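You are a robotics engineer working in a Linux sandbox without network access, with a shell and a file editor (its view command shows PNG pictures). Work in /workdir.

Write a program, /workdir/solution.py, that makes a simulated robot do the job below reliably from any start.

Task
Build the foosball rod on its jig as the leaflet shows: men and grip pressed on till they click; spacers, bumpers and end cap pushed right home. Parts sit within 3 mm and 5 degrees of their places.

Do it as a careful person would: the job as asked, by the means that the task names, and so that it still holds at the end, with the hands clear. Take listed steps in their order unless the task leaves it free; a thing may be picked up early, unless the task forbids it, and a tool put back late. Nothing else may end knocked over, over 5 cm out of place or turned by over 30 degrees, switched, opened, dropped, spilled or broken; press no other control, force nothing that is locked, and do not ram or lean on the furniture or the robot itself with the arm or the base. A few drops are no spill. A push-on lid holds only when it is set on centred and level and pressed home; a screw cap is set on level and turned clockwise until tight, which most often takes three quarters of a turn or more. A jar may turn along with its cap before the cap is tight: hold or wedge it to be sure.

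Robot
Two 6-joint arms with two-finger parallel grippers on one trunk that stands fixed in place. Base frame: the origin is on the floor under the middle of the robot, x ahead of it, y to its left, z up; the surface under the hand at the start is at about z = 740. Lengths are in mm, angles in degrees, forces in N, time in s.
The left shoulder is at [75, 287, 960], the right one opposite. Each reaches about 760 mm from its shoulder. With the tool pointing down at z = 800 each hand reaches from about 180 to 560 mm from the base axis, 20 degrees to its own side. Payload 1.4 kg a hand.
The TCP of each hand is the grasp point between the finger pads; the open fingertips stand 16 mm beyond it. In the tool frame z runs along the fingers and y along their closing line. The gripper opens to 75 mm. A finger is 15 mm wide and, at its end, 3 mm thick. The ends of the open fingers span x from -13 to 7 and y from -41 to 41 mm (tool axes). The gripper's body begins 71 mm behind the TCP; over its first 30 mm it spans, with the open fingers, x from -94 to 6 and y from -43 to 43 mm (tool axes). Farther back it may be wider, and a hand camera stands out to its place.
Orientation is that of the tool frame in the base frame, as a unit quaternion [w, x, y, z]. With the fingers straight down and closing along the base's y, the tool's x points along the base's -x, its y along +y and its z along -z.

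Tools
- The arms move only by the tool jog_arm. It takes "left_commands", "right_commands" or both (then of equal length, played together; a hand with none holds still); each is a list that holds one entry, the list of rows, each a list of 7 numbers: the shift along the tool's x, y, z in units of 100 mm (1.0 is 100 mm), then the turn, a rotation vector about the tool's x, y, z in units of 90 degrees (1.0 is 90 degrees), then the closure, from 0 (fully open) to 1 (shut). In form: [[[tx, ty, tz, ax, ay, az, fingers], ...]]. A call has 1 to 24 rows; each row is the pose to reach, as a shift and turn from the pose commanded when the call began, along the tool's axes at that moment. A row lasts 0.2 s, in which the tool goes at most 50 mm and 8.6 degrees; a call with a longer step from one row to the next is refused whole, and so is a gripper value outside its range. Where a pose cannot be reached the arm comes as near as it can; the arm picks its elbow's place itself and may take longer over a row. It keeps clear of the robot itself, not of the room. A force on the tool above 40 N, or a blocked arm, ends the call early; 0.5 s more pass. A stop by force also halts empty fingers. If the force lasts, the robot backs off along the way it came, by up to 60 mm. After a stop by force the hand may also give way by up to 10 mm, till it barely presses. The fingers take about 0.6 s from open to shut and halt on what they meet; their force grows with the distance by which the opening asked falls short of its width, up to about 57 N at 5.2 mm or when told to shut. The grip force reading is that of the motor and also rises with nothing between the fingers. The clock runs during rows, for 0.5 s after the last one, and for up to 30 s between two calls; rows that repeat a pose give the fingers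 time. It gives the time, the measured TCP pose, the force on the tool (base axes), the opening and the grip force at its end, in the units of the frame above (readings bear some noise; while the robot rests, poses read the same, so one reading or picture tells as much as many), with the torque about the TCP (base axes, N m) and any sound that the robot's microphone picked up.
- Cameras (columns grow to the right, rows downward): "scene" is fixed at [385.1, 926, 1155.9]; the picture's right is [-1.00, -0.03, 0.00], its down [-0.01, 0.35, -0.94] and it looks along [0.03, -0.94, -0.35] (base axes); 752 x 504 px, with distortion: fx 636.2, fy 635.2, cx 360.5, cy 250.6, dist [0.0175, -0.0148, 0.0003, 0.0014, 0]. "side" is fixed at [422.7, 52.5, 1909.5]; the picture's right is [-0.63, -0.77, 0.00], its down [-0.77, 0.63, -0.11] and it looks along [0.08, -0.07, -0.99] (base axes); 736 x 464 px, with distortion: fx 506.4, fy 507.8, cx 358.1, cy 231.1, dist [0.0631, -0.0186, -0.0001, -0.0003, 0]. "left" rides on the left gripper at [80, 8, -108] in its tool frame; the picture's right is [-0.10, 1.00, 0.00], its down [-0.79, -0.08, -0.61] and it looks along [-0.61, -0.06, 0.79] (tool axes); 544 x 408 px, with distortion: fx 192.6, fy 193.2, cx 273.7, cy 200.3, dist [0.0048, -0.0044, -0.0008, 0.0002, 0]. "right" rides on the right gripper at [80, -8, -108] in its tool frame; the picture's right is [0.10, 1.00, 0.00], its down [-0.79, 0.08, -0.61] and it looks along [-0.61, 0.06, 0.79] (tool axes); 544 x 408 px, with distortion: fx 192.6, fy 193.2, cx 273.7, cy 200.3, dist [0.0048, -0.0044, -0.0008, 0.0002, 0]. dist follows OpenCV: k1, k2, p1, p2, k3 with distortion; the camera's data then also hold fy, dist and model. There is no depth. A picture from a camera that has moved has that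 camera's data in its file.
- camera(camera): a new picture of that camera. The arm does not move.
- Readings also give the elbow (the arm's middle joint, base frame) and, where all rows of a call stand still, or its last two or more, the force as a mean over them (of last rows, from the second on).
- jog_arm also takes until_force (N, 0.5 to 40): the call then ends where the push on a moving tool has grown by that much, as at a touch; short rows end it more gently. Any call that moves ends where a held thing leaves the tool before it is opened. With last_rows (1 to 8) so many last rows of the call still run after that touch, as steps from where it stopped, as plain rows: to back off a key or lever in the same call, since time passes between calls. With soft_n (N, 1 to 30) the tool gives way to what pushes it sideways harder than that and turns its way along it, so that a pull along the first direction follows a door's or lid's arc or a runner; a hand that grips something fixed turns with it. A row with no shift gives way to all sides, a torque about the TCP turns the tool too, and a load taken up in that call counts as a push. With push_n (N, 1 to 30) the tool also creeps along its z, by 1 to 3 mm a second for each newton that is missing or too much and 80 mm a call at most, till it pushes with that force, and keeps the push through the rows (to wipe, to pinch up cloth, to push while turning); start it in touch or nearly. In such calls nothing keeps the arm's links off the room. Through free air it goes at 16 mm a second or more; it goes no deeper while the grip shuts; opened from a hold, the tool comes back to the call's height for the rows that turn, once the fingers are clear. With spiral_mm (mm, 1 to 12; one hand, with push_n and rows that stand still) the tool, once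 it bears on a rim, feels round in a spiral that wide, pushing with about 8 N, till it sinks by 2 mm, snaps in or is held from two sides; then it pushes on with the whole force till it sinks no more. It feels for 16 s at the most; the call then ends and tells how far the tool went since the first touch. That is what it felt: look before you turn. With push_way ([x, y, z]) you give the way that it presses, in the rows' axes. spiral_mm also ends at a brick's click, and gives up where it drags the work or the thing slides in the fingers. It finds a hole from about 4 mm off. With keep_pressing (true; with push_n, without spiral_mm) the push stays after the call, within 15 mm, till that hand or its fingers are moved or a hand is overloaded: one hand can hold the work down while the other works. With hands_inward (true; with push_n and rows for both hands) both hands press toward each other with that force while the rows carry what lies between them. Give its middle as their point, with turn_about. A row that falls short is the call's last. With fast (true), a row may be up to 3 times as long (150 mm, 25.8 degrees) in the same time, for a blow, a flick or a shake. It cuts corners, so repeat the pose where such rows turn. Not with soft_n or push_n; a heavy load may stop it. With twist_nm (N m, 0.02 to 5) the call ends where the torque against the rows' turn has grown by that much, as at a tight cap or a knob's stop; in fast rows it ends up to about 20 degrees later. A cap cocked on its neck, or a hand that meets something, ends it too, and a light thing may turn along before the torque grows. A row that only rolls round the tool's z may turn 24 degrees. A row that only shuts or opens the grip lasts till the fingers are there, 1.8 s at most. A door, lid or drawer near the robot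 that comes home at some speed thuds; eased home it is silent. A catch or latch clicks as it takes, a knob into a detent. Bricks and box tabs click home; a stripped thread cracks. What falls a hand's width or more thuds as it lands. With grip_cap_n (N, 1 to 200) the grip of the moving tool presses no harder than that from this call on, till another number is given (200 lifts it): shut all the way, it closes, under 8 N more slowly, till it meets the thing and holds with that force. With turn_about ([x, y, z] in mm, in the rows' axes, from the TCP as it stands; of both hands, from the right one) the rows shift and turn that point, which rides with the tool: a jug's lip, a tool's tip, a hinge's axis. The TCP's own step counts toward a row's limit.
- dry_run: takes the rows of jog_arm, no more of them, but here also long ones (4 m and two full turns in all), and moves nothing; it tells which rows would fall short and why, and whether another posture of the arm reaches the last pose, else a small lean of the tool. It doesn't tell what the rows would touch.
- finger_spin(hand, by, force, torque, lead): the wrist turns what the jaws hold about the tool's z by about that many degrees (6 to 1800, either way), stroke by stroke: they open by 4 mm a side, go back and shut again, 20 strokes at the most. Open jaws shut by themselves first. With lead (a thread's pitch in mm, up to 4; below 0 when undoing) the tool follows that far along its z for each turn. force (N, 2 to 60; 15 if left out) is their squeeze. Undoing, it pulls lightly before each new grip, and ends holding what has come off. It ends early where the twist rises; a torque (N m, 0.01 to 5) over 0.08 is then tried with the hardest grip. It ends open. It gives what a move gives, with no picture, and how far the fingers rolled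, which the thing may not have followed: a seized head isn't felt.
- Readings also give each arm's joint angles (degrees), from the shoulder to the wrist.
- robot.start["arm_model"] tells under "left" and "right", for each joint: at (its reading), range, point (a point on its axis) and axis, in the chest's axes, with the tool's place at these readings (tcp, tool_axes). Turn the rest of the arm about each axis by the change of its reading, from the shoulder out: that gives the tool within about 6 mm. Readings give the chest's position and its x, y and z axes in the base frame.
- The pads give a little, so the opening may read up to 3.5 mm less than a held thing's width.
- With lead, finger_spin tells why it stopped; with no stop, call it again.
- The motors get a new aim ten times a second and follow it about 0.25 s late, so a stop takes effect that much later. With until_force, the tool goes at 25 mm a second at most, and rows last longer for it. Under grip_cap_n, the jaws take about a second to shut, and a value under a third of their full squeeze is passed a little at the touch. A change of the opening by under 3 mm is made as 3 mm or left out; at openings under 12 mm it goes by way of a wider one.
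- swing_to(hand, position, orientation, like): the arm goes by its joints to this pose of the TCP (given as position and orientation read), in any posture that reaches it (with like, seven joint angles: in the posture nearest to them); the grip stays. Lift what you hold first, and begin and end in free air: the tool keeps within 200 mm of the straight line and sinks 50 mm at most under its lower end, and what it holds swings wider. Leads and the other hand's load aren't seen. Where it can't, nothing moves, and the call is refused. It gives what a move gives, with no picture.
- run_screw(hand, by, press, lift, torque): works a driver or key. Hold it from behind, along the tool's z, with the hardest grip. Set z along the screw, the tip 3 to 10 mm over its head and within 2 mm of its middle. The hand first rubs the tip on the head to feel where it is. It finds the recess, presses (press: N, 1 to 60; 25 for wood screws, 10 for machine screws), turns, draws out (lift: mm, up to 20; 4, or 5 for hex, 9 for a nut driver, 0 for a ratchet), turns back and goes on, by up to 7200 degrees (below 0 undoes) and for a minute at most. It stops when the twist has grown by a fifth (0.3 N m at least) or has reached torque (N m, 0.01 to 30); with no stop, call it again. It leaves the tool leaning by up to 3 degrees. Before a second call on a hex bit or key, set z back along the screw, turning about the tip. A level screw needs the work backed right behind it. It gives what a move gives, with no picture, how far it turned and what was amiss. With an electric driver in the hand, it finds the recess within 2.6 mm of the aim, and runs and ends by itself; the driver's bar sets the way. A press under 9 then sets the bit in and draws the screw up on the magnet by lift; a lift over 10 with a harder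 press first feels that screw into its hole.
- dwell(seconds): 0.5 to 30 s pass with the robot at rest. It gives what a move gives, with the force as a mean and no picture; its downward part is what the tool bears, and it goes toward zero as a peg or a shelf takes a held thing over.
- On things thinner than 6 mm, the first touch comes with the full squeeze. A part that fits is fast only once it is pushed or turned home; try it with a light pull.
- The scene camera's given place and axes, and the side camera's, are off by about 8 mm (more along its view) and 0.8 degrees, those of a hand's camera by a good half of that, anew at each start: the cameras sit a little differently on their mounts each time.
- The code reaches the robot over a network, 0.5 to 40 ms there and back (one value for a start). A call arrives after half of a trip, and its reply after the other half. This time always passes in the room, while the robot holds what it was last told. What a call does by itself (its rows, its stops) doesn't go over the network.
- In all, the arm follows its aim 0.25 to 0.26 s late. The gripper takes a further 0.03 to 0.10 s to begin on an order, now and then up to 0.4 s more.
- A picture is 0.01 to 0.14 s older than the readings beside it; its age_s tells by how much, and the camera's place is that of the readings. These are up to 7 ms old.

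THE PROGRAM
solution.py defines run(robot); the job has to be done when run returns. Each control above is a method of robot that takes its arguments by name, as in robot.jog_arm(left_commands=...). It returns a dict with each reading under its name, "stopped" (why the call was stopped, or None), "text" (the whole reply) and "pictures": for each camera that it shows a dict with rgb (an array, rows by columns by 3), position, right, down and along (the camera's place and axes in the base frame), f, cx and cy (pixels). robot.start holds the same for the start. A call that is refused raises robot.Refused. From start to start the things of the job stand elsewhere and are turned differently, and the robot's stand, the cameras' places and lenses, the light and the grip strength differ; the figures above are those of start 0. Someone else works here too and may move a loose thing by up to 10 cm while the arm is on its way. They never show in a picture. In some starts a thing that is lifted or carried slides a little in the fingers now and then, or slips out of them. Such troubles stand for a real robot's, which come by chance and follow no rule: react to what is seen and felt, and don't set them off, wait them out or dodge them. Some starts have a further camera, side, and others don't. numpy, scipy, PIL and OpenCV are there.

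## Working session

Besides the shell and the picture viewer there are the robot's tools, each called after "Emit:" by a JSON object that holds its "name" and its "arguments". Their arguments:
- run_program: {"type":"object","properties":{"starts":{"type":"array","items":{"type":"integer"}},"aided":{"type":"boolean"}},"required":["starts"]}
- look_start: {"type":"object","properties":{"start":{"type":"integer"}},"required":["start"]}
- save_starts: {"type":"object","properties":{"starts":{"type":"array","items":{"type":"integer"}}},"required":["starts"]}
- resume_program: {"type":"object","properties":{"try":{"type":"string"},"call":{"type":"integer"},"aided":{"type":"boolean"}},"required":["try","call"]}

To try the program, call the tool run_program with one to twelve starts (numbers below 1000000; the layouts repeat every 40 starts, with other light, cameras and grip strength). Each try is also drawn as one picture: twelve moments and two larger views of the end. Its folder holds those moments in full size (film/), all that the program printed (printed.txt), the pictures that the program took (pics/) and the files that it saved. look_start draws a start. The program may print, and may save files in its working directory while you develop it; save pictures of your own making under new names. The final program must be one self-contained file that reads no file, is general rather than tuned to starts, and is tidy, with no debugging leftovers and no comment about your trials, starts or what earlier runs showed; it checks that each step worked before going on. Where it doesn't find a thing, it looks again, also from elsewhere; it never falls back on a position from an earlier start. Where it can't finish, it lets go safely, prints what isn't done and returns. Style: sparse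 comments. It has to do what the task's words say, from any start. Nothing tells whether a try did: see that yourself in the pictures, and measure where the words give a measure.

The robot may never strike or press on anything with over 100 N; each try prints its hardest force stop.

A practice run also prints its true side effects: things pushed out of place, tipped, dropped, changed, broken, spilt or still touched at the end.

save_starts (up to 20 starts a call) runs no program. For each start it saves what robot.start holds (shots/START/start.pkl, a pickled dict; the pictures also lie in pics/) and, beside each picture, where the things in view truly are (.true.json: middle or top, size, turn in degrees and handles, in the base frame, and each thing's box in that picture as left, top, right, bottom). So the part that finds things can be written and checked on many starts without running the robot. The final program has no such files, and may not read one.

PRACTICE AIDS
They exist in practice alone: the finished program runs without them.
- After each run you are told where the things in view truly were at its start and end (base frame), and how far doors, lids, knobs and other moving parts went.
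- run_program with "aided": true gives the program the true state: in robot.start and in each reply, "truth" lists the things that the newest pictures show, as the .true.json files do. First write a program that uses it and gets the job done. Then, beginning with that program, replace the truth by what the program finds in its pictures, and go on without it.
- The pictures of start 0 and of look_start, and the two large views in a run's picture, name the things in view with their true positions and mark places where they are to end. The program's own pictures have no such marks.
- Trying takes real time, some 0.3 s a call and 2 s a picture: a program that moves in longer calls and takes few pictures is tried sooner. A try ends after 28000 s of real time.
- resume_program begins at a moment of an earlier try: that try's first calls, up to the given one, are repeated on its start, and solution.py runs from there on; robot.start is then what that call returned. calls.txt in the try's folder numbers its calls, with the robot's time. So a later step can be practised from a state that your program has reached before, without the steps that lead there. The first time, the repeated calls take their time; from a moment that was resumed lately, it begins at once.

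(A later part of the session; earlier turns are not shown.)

Emit:
{"name": "run_program", "arguments": {"starts": [128,129,130,131,132,134,135,137,139,142,143,145]}}

```text
start 128: the program ran to its end; ended at 980 s after 683 calls; force stops 0; side effects: none; picture: runs/034_start128/film.png
truly, at the start (base frame, mm): plain man shell middle [554.0, 558.0, 747.0], turned 167.0 degrees; plain man shell middle [382.0, 401.0, 747.0], turned 47.0 degrees; plain man shell middle [373.0, 279.0, 747.0], turned -95.0 degrees; plain man shell middle [388.0, 216.0, 747.0], turned -90.0 degrees; plain man shell middle [375.0, 164.0, 747.0], turned -96.0 degrees; spare foosball rod middle [629.0, 120.0, 770.0], turned 0.0 degrees; spacer ring middle [364.0, 510.0, 749.0], turned 101.0 degrees; rod bumper middle [400.0, 540.0, 758.0], turned -8.0 degrees; rod end cap middle [424.0, 515.0, 768.0], turned 90.0 degrees; spacer ring middle [360.0, -245.0, 769.0], turned 0.0 degrees; rod bumper middle [357.0, -338.0, 754.0], turned 114.0 degrees; striped man shell middle [381.0, 91.0, 747.0], turned -85.0 degrees; striped man shell middle [391.0, -13.0, 747.0], turned -89.0 degrees; striped man shell middle [352.0, -92.0, 747.0], turned 53.0 degrees; striped man shell middle [536.0, -271.0, 747.0], turned 129.0 degrees; striped man shell middle [396.0, -180.0, 747.0], turned 99.0 degrees
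truly, at the end (base frame, mm): plain man shell middle [528.0, -120.0, 781.0], turned -90.0 degrees; plain man shell middle [527.0, 360.0, 781.0], turned -90.0 degrees; plain man shell middle [527.0, 240.0, 781.0], turned -90.0 degrees; plain man shell middle [528.0, 0.0, 781.0], turned -90.0 degrees; plain man shell middle [527.0, 120.0, 781.0], turned -90.0 degrees; spare foosball rod middle [545.0, 121.0, 788.0], turned -180.0 degrees; spacer ring middle [545.0, 382.0, 787.0], turned 0.0 degrees; rod bumper middle [545.0, 398.0, 787.0], turned 0.0 degrees; rod end cap middle [544.0, 579.0, 787.0], turned -180.0 degrees; spacer ring middle [546.0, -140.0, 787.0], turned 0.0 degrees; rod bumper middle [546.0, -155.0, 787.0], turned 0.0 degrees; striped man shell middle [527.0, 240.0, 795.0], turned -90.0 degrees; striped man shell middle [527.0, 120.0, 795.0], turned -89.0 degrees; striped man shell middle [528.0, -120.0, 795.0], turned -90.0 degrees; striped man shell middle [527.0, 360.0, 795.0], turned -90.0 degrees; striped man shell middle [528.0, 0.0, 795.0], turned -90.0 degrees
== end 683 t=980.4 cpu=72

start 129: the program ran to its end; ended at 1092 s after 741 calls; force stops 0; side effects: none; picture: runs/034_start129/film.png
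truly, at the start (base frame, mm): plain man shell middle [506.0, 229.0, 747.0], turned -98.0 degrees; plain man shell middle [478.0, 157.0, 747.0], turned -93.0 degrees; plain man shell middle [445.0, 57.0, 747.0], turned 163.0 degrees; plain man shell middle [637.0, 334.0, 747.0], turned -11.0 degrees; plain man shell middle [479.0, -96.0, 747.0], turned -77.0 degrees; spare foosball rod middle [729.0, -80.0, 770.0], turned 0.0 degrees; spacer ring middle [466.0, 303.0, 758.0], turned -162.0 degrees; rod bumper middle [460.0, 340.0, 769.0], turned -28.0 degrees; rod end cap middle [524.0, 315.0, 768.0], turned 90.0 degrees; spacer ring middle [460.0, -445.0, 769.0], turned 0.0 degrees; rod bumper middle [460.0, -500.0, 769.0], turned 24.0 degrees; striped man shell middle [481.0, -165.0, 747.0], turned -90.0 degrees; striped man shell middle [417.0, -435.0, 747.0], turned -1.0 degrees; striped man shell middle [487.0, -254.0, 747.0], turned -83.0 degrees; striped man shell middle [497.0, -335.0, 747.0], turned -91.0 degrees; striped man shell middle [667.0, -425.0, 747.0], turned 81.0 degrees
truly, at the end (base frame, mm): plain man shell middle [627.0, 39.0, 781.0], turned -90.0 degrees; plain man shell middle [627.0, -201.0, 781.0], turned -90.0 degrees; plain man shell middle [627.0, 159.0, 781.0], turned -90.0 degrees; plain man shell middle [627.0, -81.0, 781.0], turned -90.0 degrees; plain man shell middle [628.0, -321.0, 781.0], turned -90.0 degrees; spare foosball rod middle [645.0, -81.0, 788.0], turned 0.0 degrees; spacer ring middle [644.0, 180.0, 787.0], turned 180.0 degrees; rod bumper middle [679.0, 427.0, 750.0], turned 66.0 degrees; rod end cap middle [524.0, 315.0, 768.0], turned 90.0 degrees; spacer ring middle [645.0, -342.0, 787.0], turned 1.0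 degrees; rod bumper middle [460.0, -500.0, 769.0], turned 24.0 degrees; striped man shell middle [627.0, -81.0, 795.0], turned -90.0 degrees; striped man shell middle [627.0, 39.0, 795.0], turned -90.0 degrees; striped man shell middle [628.0, -321.0, 795.0], turned -89.0 degrees; striped man shell middle [627.0, -201.0, 795.0], turned -90.0 degrees; striped man shell middle [627.0, 159.0, 795.0], turned -90.0 degrees
Trouble with the plain shells: the plain shell slipped out of the hand.
Trouble with the striped shells: the striped shell isn't where it was expected.
Trouble with the left bumper: the bumper wasn't between the jaws.
Trouble with the left bumper: the bumper wasn't between the jaws.
Not done: the left bumper, the right bumper, the left end cap, the right grip, the last check
== end 741 t=1092.5 cpu=97

start 130: the program ran to its end; ended at 1083 s after 765 calls; force stops 0; side effects: none; picture: runs/034_start130/film.png
truly, at the start (base frame, mm): plain man shell middle [560.0, 411.0, 747.0], turned -111.0 degrees; plain man shell middle [476.0, 326.0, 747.0], turned -83.0 degrees; plain man shell middle [457.0, 240.0, 747.0], turned 77.0 degrees; plain man shell middle [484.0, 166.0, 747.0], turned -76.0 degrees; plain man shell middle [494.0, 105.0, 747.0], turned -92.0 degrees; spare foosball rod middle [729.0, 70.0, 770.0], turned 0.0 degrees; spacer ring middle [460.0, 435.0, 769.0], turned 180.0 degrees; rod bumper middle [489.0, 506.0, 754.0], turned 40.0 degrees; rod end cap middle [524.0, 465.0, 768.0], turned 90.0 degrees; spacer ring middle [460.0, -295.0, 769.0], turned 0.0 degrees; rod bumper middle [460.0, -350.0, 769.0], turned 24.0 degrees; striped man shell middle [486.0, 41.0, 747.0], turned 81.0 degrees;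 striped man shell middle [629.0, -334.0, 747.0], turned 35.0 degrees; striped man shell middle [462.0, -54.0, 747.0], turned -143.0 degrees; striped man shell middle [492.0, -150.0, 747.0], turned -94.0 degrees; striped man shell middle [477.0, -216.0, 747.0], turned -95.0 degrees
truly, at the end (base frame, mm): plain man shell middle [627.0, 310.0, 781.0], turned -90.0 degrees; plain man shell middle [628.0, 190.0, 781.0], turned -90.0 degrees; plain man shell middle [628.0, -50.0, 781.0], turned -90.0 degrees; plain man shell middle [627.0, 70.0, 781.0], turned -90.0 degrees; plain man shell middle [628.0, -170.0, 781.0], turned -90.0 degrees; spare foosball rod middle [645.0, 71.0, 788.0], turned 0.0 degrees; spacer ring middle [645.0, 332.0, 787.0], turned -180.0 degrees; rod bumper middle [645.0, 347.0, 787.0], turned 0.0 degrees; rod end cap middle [645.0, 529.0, 787.0], turned -180.0 degrees; spacer ring middle [646.0, -190.0, 787.0], turned 0.0 degrees; rod bumper middle [645.0, -205.0, 787.0], turned 0.0 degrees; striped man shell middle [627.0, 70.0, 795.0], turned -90.0 degrees; striped man shell middle [628.0, 190.0, 795.0], turned -89.0 degrees; striped man shell middle [627.0, 310.0, 795.0], turned -90.0 degrees; striped man shell middle [628.0, -50.0, 795.0], turned -90.0 degrees; striped man shell middle [628.0, -170.0, 795.0], turned -90.0 degrees
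== end 765 t=1083.3 cpu=75

start 131: the program ran to its end; ended at 934 s after 640 calls; force stops 0; side effects: none; picture: runs/034_start131/film.png
truly, at the start (base frame, mm): plain man shell middle [495.0, 343.0, 747.0], turned 112.0 degrees; plain man shell middle [517.0, 448.0, 747.0], turned 97.0 degrees; plain man shell middle [392.0, 234.0, 747.0], turned 105.0 degrees; plain man shell middle [388.0, 145.0, 747.0], turned -91.0 degrees; plain man shell middle [371.0, 51.0, 747.0], turned -91.0 degrees; spare foosball rod middle [629.0, 20.0, 770.0], turned 0.0 degrees; spacer ring middle [373.0, 401.0, 758.0], turned -180.0 degrees; rod bumper middle [360.0, 440.0, 769.0], turned -28.0 degrees; rod end cap middle [424.0, 415.0, 768.0], turned 90.0 degrees; spacer ring middle [365.0, -361.0, 758.0], turned 5.0 degrees; rod bumper middle [360.0, -400.0, 769.0], turned 24.0 degrees; striped man shell middle [379.0, -14.0, 747.0], turned -94.0 degrees; striped man shell middle [381.0, -91.0, 747.0], turned -92.0 degrees; striped man shell middle [395.0, -152.0, 747.0], turned -102.0 degrees; striped man shell middle [390.0, -250.0, 747.0], turned -80.0 degrees; striped man shell middle [551.0, -349.0, 747.0], turned 139.0 degrees
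truly, at the end (base frame, mm): plain man shell middle [527.0, -100.0, 781.0], turned -90.0 degrees; plain man shell middle [527.0, 20.0, 781.0], turned -90.0 degrees; plain man shell middle [527.0, -220.0, 781.0], turned -90.0 degrees; plain man shell middle [527.0, 140.0, 781.0], turned -90.0 degrees; plain man shell middle [527.0, 260.0, 781.0], turned -90.0 degrees; spare foosball rod middle [545.0, 21.0, 788.0], turned 180.0 degrees; spacer ring middle [545.0, 283.0, 787.0], turned 180.0 degrees; rod bumper middle [545.0, 298.0, 787.0], turned 180.0 degrees; rod end cap middle [545.0, 479.0, 787.0], turned 179.0 degrees; spacer ring middle [545.0, -240.0, 787.0], turned 0.0 degrees; rod bumper middle [545.0, -255.0, 787.0], turned 0.0 degrees; striped man shell middle [527.0, 260.0, 795.0], turned -90.0 degrees; striped man shell middle [527.0, -220.0, 795.0], turned -91.0 degrees; striped man shell middle [527.0, 20.0, 795.0], turned -90.0 degrees; striped man shell middle [527.0, -100.0, 795.0], turned -90.0 degrees; striped man shell middle [527.0, 140.0, 795.0], turned -90.0 degrees
== end 640 t=934.3 cpu=67

start 132: the program ran to its end; ended at 1020 s after 724 calls; force stops 0; side effects: none; picture: runs/034_start132/film.png
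truly, at the start (base frame, mm): plain man shell middle [392.0, 220.0, 747.0], turned -93.0 degrees; plain man shell middle [353.0, 114.0, 747.0], turned 175.0 degrees; plain man shell middle [524.0, 309.0, 747.0], turned -150.0 degrees; plain man shell middle [395.0, 5.0, 747.0], turned -96.0 degrees; plain man shell middle [372.0, -55.0, 747.0], turned -87.0 degrees; spare foosball rod middle [629.0, -80.0, 770.0], turned 0.0 degrees; spacer ring middle [360.0, 285.0, 769.0], turned 180.0 degrees; rod bumper middle [360.0, 340.0, 769.0], turned -28.0 degrees; rod end cap middle [424.0, 315.0, 768.0], turned 90.0 degrees; spacer ring middle [373.0, -460.0, 758.0], turned 13.0 degrees; rod bumper middle [360.0, -500.0, 769.0], turned 24.0 degrees; striped man shell middle [398.0, -125.0, 747.0], turned -87.0 degrees; striped man shell middle [389.0, -191.0, 747.0], turned -82.0 degrees; striped man shell middle [399.0, -252.0, 747.0], turned -89.0 degrees; striped man shell middle [522.0, -495.0, 747.0], turned -72.0 degrees; striped man shell middle [355.0, -346.0, 747.0], turned 45.0 degrees
truly, at the end (base frame, mm): plain man shell middle [527.0, 160.0, 781.0], turned -90.0 degrees; plain man shell middle [527.0, 40.0, 781.0], turned -90.0 degrees; plain man shell middle [527.0, -80.0, 781.0], turned -90.0 degrees; plain man shell middle [528.0, -320.0, 781.0], turned -90.0 degrees; plain man shell middle [528.0, -200.0, 781.0], turned -90.0 degrees; spare foosball rod middle [545.0, -79.0, 788.0], turned -180.0 degrees; spacer ring middle [544.0, 183.0, 787.0], turned 180.0 degrees; rod bumper middle [544.0, 198.0, 787.0], turned -178.0 degrees; rod end cap middle [544.0, 380.0, 787.0], turned 179.0 degrees; spacer ring middle [546.0, -340.0, 787.0], turned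 0.0 degrees; rod bumper middle [546.0, -355.0, 787.0], turned 0.0 degrees; striped man shell middle [527.0, 40.0, 795.0], turned -90.0 degrees; striped man shell middle [528.0, -320.0, 795.0], turned -90.0 degrees; striped man shell middle [527.0, -80.0, 795.0], turned -90.0 degrees; striped man shell middle [528.0, -200.0, 795.0], turned -90.0 degrees; striped man shell middle [527.0, 160.0, 795.0], turned -90.0 degrees
Trouble with the plain shells: the plain shell isn't where it was expected.
Trouble with the right bumper: the bumper isn't where it was expected.
== end 724 t=1020.2 cpu=77

start 134: the program ran to its end; ended at 1004 s after 680 calls; force stops 0; side effects: none; picture: runs/034_start134/film.png
truly, at the start (base frame, mm): plain man shell middle [376.0, 375.0, 747.0], turned -111.0 degrees; plain man shell middle [523.0, 487.0, 747.0], turned 4.0 degrees; plain man shell middle [392.0, 282.0, 747.0], turned -85.0 degrees; plain man shell middle [389.0, 210.0, 747.0], turned -93.0 degrees; plain man shell middle [397.0, 144.0, 747.0], turned -86.0 degrees; spare foosball rod middle [629.0, 120.0, 770.0], turned 0.0 degrees; spacer ring middle [360.0, 485.0, 769.0], turned 180.0 degrees; rod bumper middle [360.0, 549.0, 769.0], turned 179.0 degrees; rod end cap middle [424.0, 515.0, 768.0], turned 90.0 degrees; spacer ring middle [362.0, -266.0, 758.0], turned -5.0 degrees; rod bumper middle [360.0, -300.0, 769.0], turned 24.0 degrees; striped man shell middle [396.0, 89.0, 747.0], turned -87.0 degrees; striped man shell middle [393.0, -18.0, 747.0], turned -146.0 degrees; striped man shell middle [569.0, -226.0, 747.0], turned 111.0 degrees; striped man shell middle [402.0, -111.0, 747.0], turned -86.0 degrees; striped man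 shell middle [382.0, -175.0, 747.0], turned -101.0 degrees
truly, at the end (base frame, mm): plain man shell middle [527.0, 360.0, 781.0], turned -90.0 degrees; plain man shell middle [527.0, 120.0, 781.0], turned -90.0 degrees; plain man shell middle [527.0, 240.0, 781.0], turned -90.0 degrees; plain man shell middle [527.0, 0.0, 781.0], turned -90.0 degrees; plain man shell middle [528.0, -120.0, 781.0], turned -90.0 degrees; spare foosball rod middle [545.0, 121.0, 788.0], turned -180.0 degrees; spacer ring middle [545.0, 382.0, 787.0], turned -180.0 degrees; rod bumper middle [544.0, 397.0, 787.0], turned -180.0 degrees; rod end cap middle [544.0, 580.0, 787.0], turned -180.0 degrees; spacer ring middle [545.0, -140.0, 787.0], turned 0.0 degrees; rod bumper middle [545.0, -156.0, 787.0], turned 0.0 degrees; striped man shell middle [527.0, 360.0, 795.0], turned -90.0 degrees; striped man shell middle [527.0, 120.0, 795.0], turned -90.0 degrees; striped man shell middle [527.0, 240.0, 795.0], turned -90.0 degrees; striped man shell middle [527.0, 0.0, 795.0], turned -90.0 degrees; striped man shell middle [528.0, -120.0, 795.0], turned -89.0 degrees
Trouble with the rod: the striped shell slipped out of the hand.
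== end 680 t=1003.5 cpu=72

start 135: the program ran to its end; ended at 1201 s after 835 calls; force stops 0; side effects: none; picture: runs/034_start135/film.png
truly, at the start (base frame, mm): plain man shell middle [568.0, 440.0, 747.0], turned 125.0 degrees; plain man shell middle [409.0, 64.0, 747.0], turned -100.0 degrees; plain man shell middle [412.0, 180.0, 747.0], turned 73.0 degrees; plain man shell middle [573.0, 295.0, 747.0], turned -103.0 degrees; plain man shell middle [430.0, 5.0, 747.0], turned -89.0 degrees; spare foosball rod middle [679.0, -30.0, 770.0], turned 0.0 degrees; spacer ring middle [443.0, 329.0, 758.0], turned 176.0 degrees; rod bumper middle [450.0, 394.0, 758.0], turned -23.0 degrees; rod end cap middle [474.0, 365.0, 768.0], turned 171.0 degrees; spacer ring middle [410.0, -395.0, 769.0], turned 0.0 degrees; rod bumper middle [410.0, -450.0, 769.0], turned 24.0 degrees; striped man shell middle [448.0, -56.0, 747.0], turned -99.0 degrees; striped man shell middle [427.0, -141.0, 747.0], turned 100.0 degrees; striped man shell middle [430.0, -224.0, 747.0], turned 60.0 degrees; striped man shell middle [615.0, -423.0, 747.0], turned -180.0 degrees; striped man shell middle [436.0, -328.0, 747.0], turned -92.0 degrees
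truly, at the end (base frame, mm): plain man shell middle [577.0, -30.0, 781.0], turned -90.0 degrees; plain man shell middle [577.0, 90.0, 781.0], turned -90.0 degrees; plain man shell middle [578.0, -150.0, 781.0], turned -90.0 degrees; plain man shell middle [577.0, 210.0, 781.0], turned -90.0 degrees; plain man shell middle [578.0, -270.0, 781.0], turned -90.0 degrees; spare foosball rod middle [595.0, -29.0, 788.0], turned 0.0 degrees; spacer ring middle [594.0, 233.0, 787.0], turned -180.0 degrees; rod bumper middle [594.0, 248.0, 787.0], turned 0.0 degrees; rod end cap middle [594.0, 430.0, 787.0], turned -180.0 degrees; spacer ring middle [596.0, -290.0, 787.0], turned 0.0 degrees; rod bumper middle [596.0, -305.0, 787.0], turned 0.0 degrees; striped man shell middle [578.0, -150.0, 795.0], turned -89.0 degrees; striped man shell middle [577.0, -29.0, 795.0], turned -90.0 degrees; striped man shell middle [577.0, 91.0, 795.0], turned -90.0 degrees; striped man shell middle [577.0, 211.0, 795.0], turned -90.0 degrees; striped man shell middle [578.0, -270.0, 795.0], turned -89.0 degrees
Trouble with the plain shells: the plain shell slipped out of the hand.
Trouble with the striped shells: the striped shell isn't where it was expected.
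Trouble with the striped shells: the striped shell doesn't go home.
== end 835 t=1200.7 cpu=88

start 137: the program ran to its end; ended at 972 s after 688 calls; force stops 0; side effects: none; picture: runs/034_start137/film.png
truly, at the start (base frame, mm): plain man shell middle [450.0, 448.0, 747.0], turned -170.0 degrees; plain man shell middle [485.0, 223.0, 747.0], turned -2.0 degrees; plain man shell middle [492.0, 75.0, 747.0], turned 132.0 degrees; plain man shell middle [612.0, 312.0, 747.0], turned -23.0 degrees; plain man shell middle [472.0, -69.0, 747.0], turned -84.0 degrees; spare foosball rod middle [729.0, -80.0, 770.0], turned 0.0 degrees; spacer ring middle [460.0, 285.0, 769.0], turned 180.0 degrees; rod bumper middle [461.0, 307.0, 761.0], turned -89.0 degrees; rod end cap middle [524.0, 315.0, 768.0], turned 90.0 degrees; spacer ring middle [460.0, -445.0, 769.0], turned 0.0 degrees; rod bumper middle [460.0, -502.0, 769.0], turned 0.0 degrees; striped man shell middle [483.0, -126.0, 747.0], turned -85.0 degrees; striped man shell middle [469.0, -196.0, 747.0], turned -89.0 degrees; striped man shell middle [494.0, -266.0, 747.0], turned 104.0 degrees; striped man shell middle [625.0, -439.0, 747.0], turned 53.0 degrees; striped man shell middle [494.0, -368.0, 747.0], turned 99.0 degrees
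truly, at the end (base frame, mm): plain man shell middle [627.0, 40.0, 781.0], turned -90.0 degrees; plain man shell middle [627.0, 160.0, 781.0], turned -90.0 degrees; plain man shell middle [627.0, -200.0, 781.0], turned -90.0 degrees; plain man shell middle [627.0, -80.0, 781.0], turned -90.0 degrees; plain man shell middle [627.0, -320.0, 781.0], turned -90.0 degrees; spare foosball rod middle [645.0, -79.0, 788.0], turned 180.0 degrees; spacer ring middle [645.0, 183.0, 787.0], turned -180.0 degrees; rod bumper middle [645.0, 198.0, 787.0], turned -180.0 degrees; rod end cap middle [645.0, 380.0, 787.0], turned 180.0 degrees; spacer ring middle [645.0, -340.0, 787.0], turned 0.0 degrees; rod bumper middle [645.0, -355.0, 787.0], turned 1.0 degrees; striped man shell middle [627.0, -200.0, 795.0], turned -90.0 degrees; striped man shell middle [627.0, -320.0, 795.0], turned -89.0 degrees; striped man shell middle [627.0, -80.0, 795.0], turned -89.0 degrees; striped man shell middle [627.0, 160.0, 795.0], turned -89.0 degrees; striped man shell middle [627.0, 41.0, 795.0], turned -90.0 degrees
== end 688 t=971.6 cpu=76

start 139: the program ran to its end; ended at 1220 s after 828 calls; force stops 0; side effects: none; picture: runs/034_start139/film.png
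truly, at the start (base frame, mm): plain man shell middle [550.0, 455.0, 747.0], turned 5.0 degrees; plain man shell middle [450.0, 263.0, 747.0], turned 42.0 degrees; plain man shell middle [539.0, 197.0, 747.0], turned 174.0 degrees; plain man shell middle [490.0, 88.0, 747.0], turned -94.0 degrees; plain man shell middle [493.0, 9.0, 747.0], turned -84.0 degrees; spare foosball rod middle [729.0, -30.0, 770.0], turned 0.0 degrees; spacer ring middle [460.0, 335.0, 769.0], turned 180.0 degrees; rod bumper middle [460.0, 390.0, 769.0], turned -28.0 degrees; rod end cap middle [485.0, 354.0, 756.0], turned -173.0 degrees; spacer ring middle [460.0, -395.0, 769.0], turned 0.0 degrees; rod bumper middle [460.0, -418.0, 757.0], turned -88.0 degrees; striped man shell middle [484.0, -65.0, 747.0], turned -106.0 degrees; striped man shell middle [490.0, -139.0, 747.0], turned -90.0 degrees; striped man shell middle [488.0, -206.0, 747.0], turned 81.0 degrees; striped man shell middle [631.0, -408.0, 747.0], turned -152.0 degrees; striped man shell middle [484.0, -316.0, 747.0], turned -86.0 degrees
truly, at the end (base frame, mm): plain man shell middle [628.0, -150.0, 781.0], turned -90.0 degrees; plain man shell middle [627.0, 210.0, 781.0], turned -90.0 degrees; plain man shell middle [627.0, -30.0, 781.0], turned -90.0 degrees; plain man shell middle [627.0, 90.0, 781.0], turned -90.0 degrees; plain man shell middle [628.0, -270.0, 781.0], turned -90.0 degrees; spare foosball rod middle [645.0, -29.0, 788.0], turned 180.0 degrees; spacer ring middle [644.0, 232.0, 787.0], turned -180.0 degrees; rod bumper middle [644.0, 247.0, 787.0], turned -180.0 degrees; rod end cap middle [644.0, 429.0, 787.0], turned -180.0 degrees; spacer ring middle [646.0, -290.0, 787.0], turned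 0.0 degrees; rod bumper middle [646.0, -305.0, 787.0], turned 0.0 degrees; striped man shell middle [627.0, 210.0, 795.0], turned -90.0 degrees; striped man shell middle [627.0, -30.0, 795.0], turned -91.0 degrees; striped man shell middle [627.0, 90.0, 795.0], turned -90.0 degrees; striped man shell middle [628.0, -270.0, 795.0], turned -90.0 degrees; striped man shell middle [628.0, -150.0, 795.0], turned -90.0 degrees
Trouble with the plain shells: the plain shell isn't where it was expected.
Trouble with the plain shells: the plain shell can't be made out in the hand.
Trouble with the right bumper: the hand doesn't get where it should.
Trouble with the left end cap: the end cap is the wrong way round.
== end 828 t=1219.6 cpu=90

start 142: the program ran to its end; ended at 1029 s after 703 calls; force stops 0; side effects: none; picture: runs/034_start142/film.png
truly, at the start (base frame, mm): plain man shell middle [423.0, 382.0, 747.0], turned -22.0 degrees; plain man shell middle [577.0, 497.0, 747.0], turned 99.0 degrees; plain man shell middle [438.0, 623.0, 747.0], turned -95.0 degrees; plain man shell middle [416.0, 255.0, 747.0], turned -137.0 degrees; plain man shell middle [447.0, 155.0, 747.0], turned -89.0 degrees; spare foosball rod middle [679.0, 120.0, 770.0], turned 0.0 degrees; spacer ring middle [428.0, 505.0, 758.0], turned 177.0 degrees; rod bumper middle [441.0, 541.0, 758.0], turned -20.0 degrees; rod end cap middle [474.0, 515.0, 768.0], turned -179.0 degrees; spacer ring middle [410.0, -245.0, 769.0], turned 0.0 degrees; rod bumper middle [411.0, -313.0, 770.0], turned 134.0 degrees; striped man shell middle [442.0, 91.0, 747.0], turned -91.0 degrees; striped man shell middle [426.0, 30.0, 747.0], turned 97.0 degrees; striped man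 shell middle [430.0, -62.0, 747.0], turned -88.0 degrees; striped man shell middle [445.0, -121.0, 747.0], turned -81.0 degrees; striped man shell middle [607.0, -266.0, 747.0], turned 38.0 degrees
truly, at the end (base frame, mm): plain man shell middle [577.0, 360.0, 781.0], turned -90.0 degrees; plain man shell middle [578.0, -120.0, 781.0], turned -90.0 degrees; plain man shell middle [577.0, 0.0, 781.0], turned -90.0 degrees; plain man shell middle [577.0, 240.0, 781.0], turned -90.0 degrees; plain man shell middle [577.0, 120.0, 781.0], turned -90.0 degrees; spare foosball rod middle [595.0, 121.0, 788.0], turned -180.0 degrees; spacer ring middle [595.0, 382.0, 787.0], turned -180.0 degrees; rod bumper middle [595.0, 397.0, 787.0], turned 0.0 degrees; rod end cap middle [594.0, 580.0, 787.0], turned -180.0 degrees; spacer ring middle [595.0, -140.0, 787.0], turned 1.0 degrees; rod bumper middle [596.0, -156.0, 787.0], turned 0.0 degrees; striped man shell middle [577.0, 240.0, 795.0], turned -90.0 degrees; striped man shell middle [577.0, 0.0, 795.0], turned -90.0 degrees; striped man shell middle [577.0, 120.0, 795.0], turned -90.0 degrees; striped man shell middle [578.0, -120.0, 795.0], turned -90.0 degrees; striped man shell middle [577.0, 360.0, 795.0], turned -90.0 degrees
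Trouble with the striped shells: the striped shell slipped out of the hand.
== end 703 t=1028.8 cpu=80

start 143: the program ran to its end; ended at 923 s after 625 calls; force stops 0; side effects: none; picture: runs/034_start143/film.png
truly, at the start (base frame, mm): plain man shell middle [368.0, 512.0, 747.0], turned 105.0 degrees; plain man shell middle [490.0, 397.0, 747.0], turned -108.0 degrees; plain man shell middle [342.0, 227.0, 747.0], turned 139.0 degrees; plain man shell middle [345.0, 136.0, 747.0], turned -95.0 degrees; plain man shell middle [347.0, 58.0, 747.0], turned 63.0 degrees; spare foosball rod middle [579.0, 20.0, 770.0], turned 0.0 degrees; spacer ring middle [310.0, 387.0, 769.0], turned 0.0 degrees; rod bumper middle [310.0, 440.0, 769.0], turned -28.0 degrees; rod end cap middle [374.0, 415.0, 768.0], turned 90.0 degrees; spacer ring middle [310.0, -347.0, 769.0], turned 61.0 degrees; rod bumper middle [310.0, -400.0, 769.0], turned 24.0 degrees; striped man shell middle [328.0, -68.0, 747.0], turned -108.0 degrees; striped man shell middle [525.0, -359.0, 747.0], turned -166.0 degrees; striped man shell middle [325.0, -155.0, 747.0], turned -82.0 degrees; striped man shell middle [325.0, -257.0, 747.0], turned -86.0 degrees; striped man shell middle [450.0, -414.0, 747.0], turned 12.0 degrees
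truly, at the end (base frame, mm): plain man shell middle [477.0, -100.0, 781.0], turned -90.0 degrees; plain man shell middle [477.0, 20.0, 781.0], turned -90.0 degrees; plain man shell middle [477.0, 260.0, 781.0], turned -90.0 degrees; plain man shell middle [477.0, 140.0, 781.0], turned -90.0 degrees; plain man shell middle [478.0, -220.0, 781.0], turned -90.0 degrees; spare foosball rod middle [495.0, 21.0, 788.0], turned -180.0 degrees; spacer ring middle [495.0, 282.0, 787.0], turned -180.0 degrees; rod bumper middle [495.0, 297.0, 787.0], turned -180.0 degrees; rod end cap middle [494.0, 479.0, 787.0], turned 1.0 degrees; spacer ring middle [495.0, -240.0, 787.0], turned -178.0 degrees; rod bumper middle [496.0, -255.0, 787.0], turned 0.0 degrees; striped man shell middle [477.0, 140.0, 795.0], turned -90.0 degrees; striped man shell middle [477.0, 20.0, 795.0], turned -90.0 degrees; striped man shell middle [478.0, -220.0, 795.0], turned -90.0 degrees; striped man shell middle [477.0, -100.0, 795.0], turned -90.0 degrees; striped man shell middle [477.0, 260.0, 795.0], turned -90.0 degrees
== end 625 t=923.3 cpu=66

start 145: the program ran to its end; ended at 1100 s after 778 calls; force stops 0; side effects: none; picture: runs/034_start145/film.png
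truly, at the start (base frame, mm): plain man shell middle [481.0, 449.0, 747.0], turned 70.0 degrees; plain man shell middle [346.0, 260.0, 747.0], turned -98.0 degrees; plain man shell middle [332.0, 191.0, 747.0], turned -100.0 degrees; plain man shell middle [342.0, 118.0, 747.0], turned -94.0 degrees; plain man shell middle [331.0, -2.0, 747.0], turned -95.0 degrees; spare foosball rod middle [579.0, 20.0, 770.0], turned 0.0 degrees; spacer ring middle [310.0, 385.0, 769.0], turned 180.0 degrees; rod bumper middle [310.0, 440.0, 769.0], turned -28.0 degrees; rod end cap middle [374.0, 415.0, 768.0], turned 90.0 degrees; spacer ring middle [339.0, -393.0, 749.0], turned 143.0 degrees; rod bumper middle [310.0, -400.0, 769.0], turned 24.0 degrees; striped man shell middle [348.0, -57.0, 747.0], turned -87.0 degrees; striped man shell middle [512.0, -320.0, 747.0], turned 103.0 degrees; striped man shell middle [332.0, -138.0, 747.0], turned 90.0 degrees; striped man shell middle [335.0, -202.0, 747.0], turned -84.0 degrees; striped man shell middle [338.0, -268.0, 747.0], turned -97.0 degrees
truly, at the end (base frame, mm): plain man shell middle [477.0, 20.0, 781.0], turned -90.0 degrees; plain man shell middle [477.0, 140.0, 781.0], turned -90.0 degrees; plain man shell middle [477.0, 260.0, 781.0], turned -90.0 degrees; plain man shell middle [477.0, -100.0, 781.0], turned -90.0 degrees; plain man shell middle [477.0, -220.0, 781.0], turned -90.0 degrees; spare foosball rod middle [495.0, 21.0, 788.0], turned 180.0 degrees; spacer ring middle [495.0, 282.0, 787.0], turned 180.0 degrees; rod bumper middle [495.0, 297.0, 787.0], turned -180.0 degrees; rod end cap middle [494.0, 480.0, 787.0], turned 180.0 degrees; spacer ring middle [495.0, -240.0, 787.0], turned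 0.0 degrees; rod bumper middle [495.0, -255.0, 787.0], turned 0.0 degrees; striped man shell middle [477.0, 260.0, 795.0], turned -89.0 degrees; striped man shell middle [477.0, 140.0, 795.0], turned -89.0 degrees; striped man shell middle [477.0, 20.0, 795.0], turned -90.0 degrees; striped man shell middle [477.0, -100.0, 795.0], turned -90.0 degrees; striped man shell middle [477.0, -220.0, 795.0], turned -90.0 degrees
Trouble with the plain shells: the plain shell isn't where it was expected.
== end 778 t=1099.8 cpu=78
```

```bash
cd /workdir; cp -r src src_bak_034; n=$(grep -n "^bumper at\|restage bumper" runs/034_start129/log.txt | head -1 | cut -d: -f1); tail -n +$n runs/034_start129/log.txt | grep -v "travel \[" | cut -c1-190 | grep -v "look \(left\|right\) 0\.[45]" | head -150
```

```text
bumper at [-185.  420.   29.] [ 0.  1. -0.] left grasp 59 cost 1.3
    refind 0.34 81 [ 1.9  0.1  0.1  0.2 -2.6  0.4]
    refind 0.30 91 [ 0.2 -4.1 -0.1 -1.8 -2.7 -1.2]
    settle 0 [[1.1, 0.1, -1.3]]
    settle 1 [[-0.4, 0.0, -0.1]]
    gripped 5.3 0 [-13.6  -1.4  -7.4  -0.7   3.7   0.5]
Trouble with the left bumper: the bumper wasn't between the jaws.
== checkpoint 504 t=722.7 cpu=62
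    [pic 520]    look right 0.60 900 [ 0.2 -0.2  0.2  0.   0.   0.1] sd [0.43 0.35 0.48]
    [pic 522]    look right 0.61 900 [-0.2 -0.2  0.6  0.1 -0.   0. ] sd [0.44 0.36 0.63]
   threaded bumper 1 262.0 -0.52 fit 0.07 1.7
   threaded bumper -1 262.0 -0.53 fit 0.09 0.2
   tube [ 12. 472.  44.] bumper [ 20. 463.  37.] [0.51 0.01 0.86] area 134 fit 0.38 149
   tube [ 36. 476.  26.] bumper [ 35. 468.  23.] [-0.64  0.03 -0.76] area 148 fit 0.41 122
    [pic 534]    look left 0.34 222 [ 1.4 -1.2 -0.4  0.  -0.1 -0. ] sd [0.42 0.38 0.42]
   tube [  8. 472.  44.] bumper [ 15. 465.  38.] [ 0.64 -0.01  0.77] area 156 fit 0.27 157
missing []
shove bumper at [ 15. 465.  38.] [ -1. 465.   0.] [1. 0. 0.] 25 left [30. -3.  0. -0. -0. 15.] 4.3
    settle 3 [[1.4, 0.4, 3.0]]
    [pic 548]    look left 0.60 900 [-0.3  0.  -0.3  0.   0.  -0. ] sd [0.43 0.35 0.63]
    [pic 550]    look right 0.60 900 [ 0.2 -0.2 -0.2 -0.   0.   0. ] sd [0.39 0.44 0.33]
    [pic 552]    look right 0.60 900 [ 0.1 -0.6  0.2  0.1 -0.  -0. ] sd [0.43 0.35 0.47]
    [pic 554]    look right 0.62 900 [-0.2  0.6  0.3  0.1  0.   0.1] sd [0.44 0.36 0.62]
   threaded bumper 1 262.0 -0.45 fit 0.25 -5.1
   threaded bumper -1 262.0 -0.53 fit 0.08 0.2
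   tube [  8. 472.  44.] bumper [ 18. 466.  38.] [0.55 0.   0.84] area 119 fit 0.38 167
   tube [ 36. 476.  26.] bumper [ 39. 468.  21.] [ 0.58 -0.03  0.81] area 141 fit 0.41 117
   tube [  4. 472.  44.] bumper [ 12. 466.  40.] [0.53 0.09 0.84] area 153 fit 0.24 156
missing []
== checkpoint 566 t=813.4 cpu=71
shove bumper at [ 12. 466.  40.] [ -2. 458.   0.] [0.9 0.5 0. ] 25 left [ 33.  23.  -2.  -2. -12. -15.] 2.6
    settle 0 [[-1.1, -0.5, -0.2]]
    [pic 583]    look right 0.60 900 [ 0.2  0.2 -0.1  0.1  0.   0.1] sd [0.45 0.36 0.63]
   threaded bumper 1 262.0 -0.48 fit 0.05 -1.6
   threaded bumper -1 262.0 -0.53 fit 0.09 -0.0
   tube [  8. 472.  44.] bumper [ 19. 467.  36.] [0.58 0.02 0.82] area 134 fit 0.34 130
   tube [ 36. 476.  26.] bumper [ 31. 468.  26.] [ 0.65 -0.04  0.76] area 152 fit 0.33 108
    [pic 595]    look left 0.34 231 [ 1.4 -1.1 -0.5  0.1 -0.1 -0. ] sd [0.45 0.35 0.43]
   tube [  8. 472.  44.] bumper [ 15. 467.  39.] [-0.59  0.05 -0.8 ] area 152 fit 0.27 122
missing []
== checkpoint 595 t=859.6 cpu=76
shove bumper at [ 15. 467.  39.] [ 31. 467.   0.] [-1.  0.  0.] 50 left [-57.   0.   0.   0.   0.   0.] 2.2
    settle 0 [[-0.7, 0.1, -0.9]]
    [pic 611]    look right 0.60 900 [-0.  -0.6  0.3  0.  -0.   0. ] sd [0.43 0.36 0.48]
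    [pic 613]    look right 0.61 900 [0.1 0.1 0.  0.  0.  0. ] sd [0.44 0.36 0.63]
   threaded bumper 1 262.0 -0.53 fit 0.06 -0.4
   threaded bumper -1 262.0 -0.54 fit 0.07 -0.3
   tube [  8. 472.  44.] bumper [ 14. 462.  41.] [-0.56  0.   -0.83] area 124 fit 0.26 120
   tube [ 36. 476.  26.] bumper [ 36. 469.  23.] [-0.65  0.02 -0.76] area 139 fit 0.42 114
    [pic 625]    look left 0.35 238 [ 1.5 -1.  -0.5  0.1 -0.1  0. ] sd [0.42 0.33 0.41]
   tube [  8. 476.  44.] bumper [ 16. 467.  38.] [0.63 0.06 0.77] area 141 fit 0.37 156
missing []
== checkpoint 625 t=910.5 cpu=81
shove bumper at [ 16. 467.  38.] [  2. 475.   0.] [ 0.9 -0.5  0. ] 25 left [ 28. -13.  -1.  -2.  -6. -15.] 3.5
    [pic 627]    look left 0.60 153 [-0.   1.2  0.2  0.   0.  -0.1] sd [0.22 0.23 0.22]
    settle 1 [[0.1, -0.5, 0.6]]
    [pic 641]    look right 0.60 900 [-0.  -0.6  0.1  0.  -0.   0. ] sd [0.43 0.35 0.48]
    [pic 643]    look right 0.61 900 [ 0.3 -0.3 -0.1  0.   0.   0. ] sd [0.44 0.36 0.62]
   threaded bumper 1 262.0 -0.52 fit 0.12 -6.8
   threaded bumper -1 262.0 -0.53 fit 0.08 0.3
   tube [  8. 472.  44.] bumper [ 14. 460.  42.] [-0.57  0.03 -0.82] area 114 fit 0.29 125
   tube [ 36. 476.  26.] bumper [ 34. 468.  25.] [-0.69 -0.03 -0.72] area 132 fit 0.41 117
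   tube [ 56. 476.  12.] bumper [ 40. 469.  20.] [ 0.63 -0.04  0.78] area 138 fit 0.43 104
   tube [  4. 476.  44.] bumper [ 11. 467.  42.] [0.52 0.08 0.85] area 133 fit 0.24 178
   tube [ 32. 476.  26.] bumper [ 27. 468.  31.] [-0.59 -0.04 -0.8 ] area 191 fit 0.32 108
missing []
== checkpoint 655 t=955.7 cpu=86
restage bumper at [ 27. 468.  29.] left grasp 1309 cost 4.5
    refind 0.40 102 [-1.7 -2.5 -0.3  3.6  1.5 -3. ]
    refind 0.42 121 [ 0.3 -2.4 -0.1  0.6 -0.8  1.8]
    settle 1 [[-0.0, 0.3, 0.4]]
    settle 0 [[0.6, -1.1, 0.5]]
    gripped 0.0 0 [-0.5 -0.  -3.1 -0.4  0.3 -0.1]
Trouble with the left bumper: the bumper wasn't between the jaws.
== checkpoint 664 t=967.7 cpu=87
    rod 0.47 1498 [-0.6 -0.6 -0.8 -0.1  0.3  0. ] pins 12.5 -36.0 0.12 at [-0.6 -0.6 -0.3 -0.1  0.3  0. ]
    [pic 682]    look left 0.60 900 [-0.3 -0.1 -0.3 -0.  -0.   0. ] sd [0.42 0.34 0.62]
    [pic 684]    look right 0.60 900 [ 0.  -0.1 -0.1  0.  -0.   0.1] sd [0.39 0.43 0.32]
    [pic 688]    look right 0.60 900 [0.1 0.1 0.1 0.  0.  0.1] sd [0.44 0.36 0.63]
   threaded bumper 1 262.0 -0.45 fit 0.05 1.1
   threaded bumper -1 262.0 -0.53 fit 0.07 0.0
   tube [ 12. 472.  44.] bumper [ 21. 465.  37.] [ 0.52 -0.    0.85] area 149 fit 0.40 168
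    [pic 698]    look left 0.61 900 [ 1.3  0.7  0.4 -0.1  0.   0.1] sd [0.31 0.38 0.36]
   tube [ 56. 476.  12.] bumper [ 55. 473.  13.] [ 0.56 -0.83 -0.01] area 316 fit 0.68 155
missing []
shove bumper at [ 55. 473.  14.] [ 66. 466.   0.] [-0.9  0.5  0. ] 75 left [-87.  50.   0.   0.   0.   0.] 4.6
    [pic 704]    look left 0.31 244 [ 2.1  1.1 -0.4  0.   0.1  0.3] sd [0.55 0.25 0.3 ]
    settle 1 [[-0.4, -0.3, 1.1]]
    [pic 717]    look right 0.60 900 [ 0.2 -0.3 -0.4 -0.1 -0.   0. ] sd [0.39 0.44 0.33]
    [pic 719]    look right 0.60 900 [-0.1 -1.3  0.4  0.  -0.  -0.1] sd [0.42 0.35 0.47]
    [pic 721]    look right 0.60 900 [-0.2 -0.5  0.1  0.   0.  -0. ] sd [0.44 0.36 0.64]
   threaded bumper 1 484.0 -0.20 fit 0.06 2.8
   threaded bumper -1 262.0 -0.53 fit 0.09 0.9
   tube [ 28. 504.  12.] bumper [ 27. 501.  14.] [0.71 0.44 0.55] area 335 fit 0.44 93
    [pic 733]    look left 0.37 148 [ 0.4 -1.3 -0.8 -0.  -0.   0. ] sd [0.77 0.75 0.51]
   tube [ 28. 504.  12.] bumper [ 33. 507.  11.] [-0.05 -0.   -1.  ] area 544 fit 0.70 177
missing []
== checkpoint 741 t=1092.5 cpu=97
Not done: the left bumper, the right bumper, the left end cap, the right grip, the last check
== end 741 t=1092.5 cpu=97
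```

```bash
cd /workdir; grep -n -B14 "Trouble with the right bumper: the hand" runs/034_start139/log.txt | cut -c1-190; grep -c . runs/034_start*/log.txt; for d in runs/034_*; do echo $d $(grep -c "HEARD.*\(snap\|click\)" $d/log.txt) $(grep "HEARD" $d/log.txt | grep -v "snap\|click" | cut -c1-90); done
```

```text
673-    drive 14 5 -3.5 [-0.3  0.5 -0.  -0.3 -0. ] [ 0.03 14.91  0.32] 26.6 
674-    [pic 585]    look left 0.58 900 [-0.4  0.5  0.3  0.  -0.   0. ] sd [0.16 0.14 0.16]
675-    refind 0.62 74 [-0.6  0.5 -0.6  0.   0.  -0.1]
676-    left at [ -0.6 275.5  46.8] True
677-== checkpoint 585 t=837.2 cpu=72
678-bumper at [-185. -388.   18.] [-0.05  0.44 -0.9 ] right grasp 12 cost 1.5
679-    travel [-0.3  0.1  0.1 -0.3  0.2  0.1]
680-    [pic 587]    travel [-0.1  0.1 -1.2  0.1  0.2 -0.1]
681-    [pic 589]    look right 0.41 427 [ 0.2  0.3 -0.1 -0.1  0.2  0.1] sd [0.17 0.42 0.26]
682-    refind 0.70 77 [ 0.1  1.2 -1.3 -7.7 -4.   0. ]
683-    [pic 591]    look right 0.41 439 [-0.8  2.5  0.7 -0.1  0.1  0.1] sd [0.19 0.36 0.11]
684-    refind 0.47 91 [ 1.  -1.3 -1.  -7.6  1.7 -3.4]
685-    settle 2 [[0.3, -0.4, -11.5]]
686-    settle 2 [[-2.0, -0.8, -26.5]]
687:Trouble with the right bumper: the hand doesn't get where it should.
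runs/034_start128/log.txt:800
runs/034_start129/log.txt:822
runs/034_start130/log.txt:864
runs/034_start131/log.txt:713
runs/034_start132/log.txt:809
runs/034_start134/log.txt:793
runs/034_start135/log.txt:959
runs/034_start137/log.txt:784
runs/034_start139/log.txt:944
runs/034_start142/log.txt:834
runs/034_start143/log.txt:703
runs/034_start145/log.txt:867
runs/034_start128 6
runs/034_start129 5
runs/034_start130 6
runs/034_start131 6
runs/034_start132 6
runs/034_start134 6
runs/034_start135 6
runs/034_start137 6
runs/034_start139 6
runs/034_start142 6
runs/034_start143 6
runs/034_start145 6
```

```bash
cd /workdir; cat dev/pic.py; sed -n 490,506p runs/034_start129/calls.txt | cut -c1-150; n=$(grep -n "^bumper at" runs/034_start129/log.txt | head -1 | cut -d: -f1); sed -n "$((n-28)),$((n+12))p" runs/034_start129/log.txt | cut -c1-170
```

```text
# usage: pic.py scale x0,y0,x1,y1 run:pic[,pic..] ...
exec(open('/workdir/dev/env2.py').read())
s=float(sys.argv[1]); x0,y0,x1,y1=map(int,sys.argv[2].split(',')); ims=[]
for a in sys.argv[3:]:
    name,ks=a.split(':'); log=load_run(name)
    first=open(f'/workdir/runs/{name}/log.txt').readline()
    off=int(first.split()[2]) if first.startswith('== checkpoint') else 0
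    for k in map(int,ks.split(',')):
        while log[k-off][0]!='camera': k+=1
        _,kw,r=log[k-off]; im=r['pictures'][kw['camera']]['rgb'][y0:y1,x0:x1,::-1].astype(float)
        im=cv2.resize((255*(im/255)**0.7).astype(np.uint8),None,fx=s,fy=s,interpolation=cv2.INTER_CUBIC)
        cv2.putText(im,f'{name[9:]}:{k}',(3,14),0,0.5,(0,255,255),1); ims.append(im)
mont(ims,max(1,min(len(ims),int(1620//ims[0].shape[1]))),'/workdir/v/a.png')
490 706.3 s jog_arm
491 707.0 s jog_arm
492 708.7 s jog_arm
493 708.7 s camera
494 711.0 s jog_arm
495 711.0 s camera
496 713.5 s jog_arm
497 713.5 s camera
498 715.0 s jog_arm
499 715.0 s camera
500 716.1 s jog_arm
501 717.6 s jog_arm
502 718.4 s jog_arm
503 722.0 s jog_arm
504 722.7 s jog_arm
505 724.0 s jog_arm
506 724.9 s jog_arm
    travel [-1.4  1.  -1.9  0.4  0.2  0. ]
    [pic 473]    in hand 0 0.46 98 [-0.  -0.  -1.   0.  -3.1  0.1] 0.46 0.46 0.46 0.47 0.48
    look right 0.55 110 [ 0.  -0.5  0.3 -0.1 -0.   0.1] sd [0.95 0.55 0.54]
TAP [0.5 0. ] [0. 0.]
    settle 1 [[-0.3, 0.2, -0.5]]
    [pic 476]    in hand 0 0.39 96 [-0.1 -0.  -0.9  0.  -3.1  0.1] 0.39 0.38 0.39
    look right 0.50 127 [ 0.5  0.   0.8 -0.1 -0.   0. ] sd [0.91 0.65 0.52]
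    before [ 0.8 -0.7  0.5] [0. 1. 0.]
    settle 1 [[0.6, -0.3, 0.3]]
    [pic 478]    in hand 0 0.40 97 [-0.1 -0.  -1.   0.  -3.2  0. ] 0.40 0.38 0.39
    look right 0.49 127 [ 0.3  0.1  0.2 -0.1 -0.   0. ] sd [0.9  0.64 0.51]
    before [ 0.1 -0.4  0.4] [0. 1. 0.]
    TRUE [  -0.35 -474.43   48.03] 
    enter 2.5 18.4 [-0.31 -0.8   0.5 ] 25.4 
RESULT [ 0.9 -2.9 23.8] True
    drive 0.0 12 180.8 [-0.2  0.6 -0.2  0.  -0.2] [ 1.14 -1.33 -0.48] 25.6 
    drive 0.3 24 156.8 [-0.4  0.7 -0.   0.   0. ] [ 0.04 -0.54 -0.23] 25.6 
    drive 0 45 112.7 [ 0.5  0.4 -0.4  0.1 -0. ] [ 1.22 -0.81 -0.52] 25.6 
    drive 0 45 68.1 [ 0.6  0.5 -0.2  0.1 -0.1] [ 0.34 -0.82 -0.65] 25.6 
    drive 0 45 24.3 [ 0.1  0.6 -0.4  0.2 -0.1] [ 1.17 -0.64 -0.9 ] 25.6 
    drive 0 24 1.7 [ 0.7  0.5 -0.2  0.1 -0.3] [-0.1  -0.67 -0.49] 25.6 
    drive 0 5 1.7 [ 0.7  0.6 -0.4  0.1 -0.7] [-0.3  -1.46  0.05] 25.6 
    drive 3 5 0.0 [ 0.2  0.5 -0.3  0.1 -0.5] [ 0.63 -3.77 -0.32] 25.6 
    drive 6 5 -1.0 [-0.6  0.4 -0.2  0.  -0.2] [-0.89 -6.82 -0.3 ] 25.6 
    [pic 493]    look right 0.56 900 [-0.6 -1.4  0.8 -0.   0.  -0.3] sd [0.14 0.13 0.13]
    refind 0.47 22 [-0.2 -0.3 -0.5 -0.1 -0.1  0.1]
    left at [  -0.2 -260.3   46.9] True
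== checkpoint 493 t=708.7 cpu=61
bumper at [-185.  420.   29.] [ 0.  1. -0.] left grasp 59 cost 1.3
    travel [-0.2 -0.3  0.3 -0.1  0.1  0.2]
    [pic 495]    travel [ 1.7  0.4  0.3  0.3 -0.3  0.1]
    [pic 497]    look left 0.53 652 [ 0.5  0.2 -0.3  0.2  0.1  0.1] sd [0.22 0.3  0.53]
    refind 0.34 81 [ 1.9  0.1  0.1  0.2 -2.6  0.4]
    [pic 499]    look left 0.51 755 [ 0.4 -1.2 -0.1 -0.1  0.1 -0.2] sd [0.21 0.19 0.44]
    refind 0.30 91 [ 0.2 -4.1 -0.1 -1.8 -2.7 -1.2]
    settle 0 [[1.1, 0.1, -1.3]]
    settle 1 [[-0.4, 0.0, -0.1]]
    gripped 5.3 0 [-13.6  -1.4  -7.4  -0.7   3.7   0.5]
Trouble with the left bumper: the bumper wasn't between the jaws.
== checkpoint 504 t=722.7 cpu=62
    travel [-1.2  0.8 -1.   0.3  0.   0.1]
```

```bash
cd /workdir; python3 dev/pic.py 1.45 0,0,544,408 034_start129:7,497,499,510,528,532; ls runs/034_start129/film | head -20
```

```text
00_0s.png
01_57s.png
02_102s.png
03_129s.png
04_185s.png
05_258s.png
06_363s.png
07_503s.png
08_692s.png
09_813s.png
10_950s.png
11_1092s.png
```

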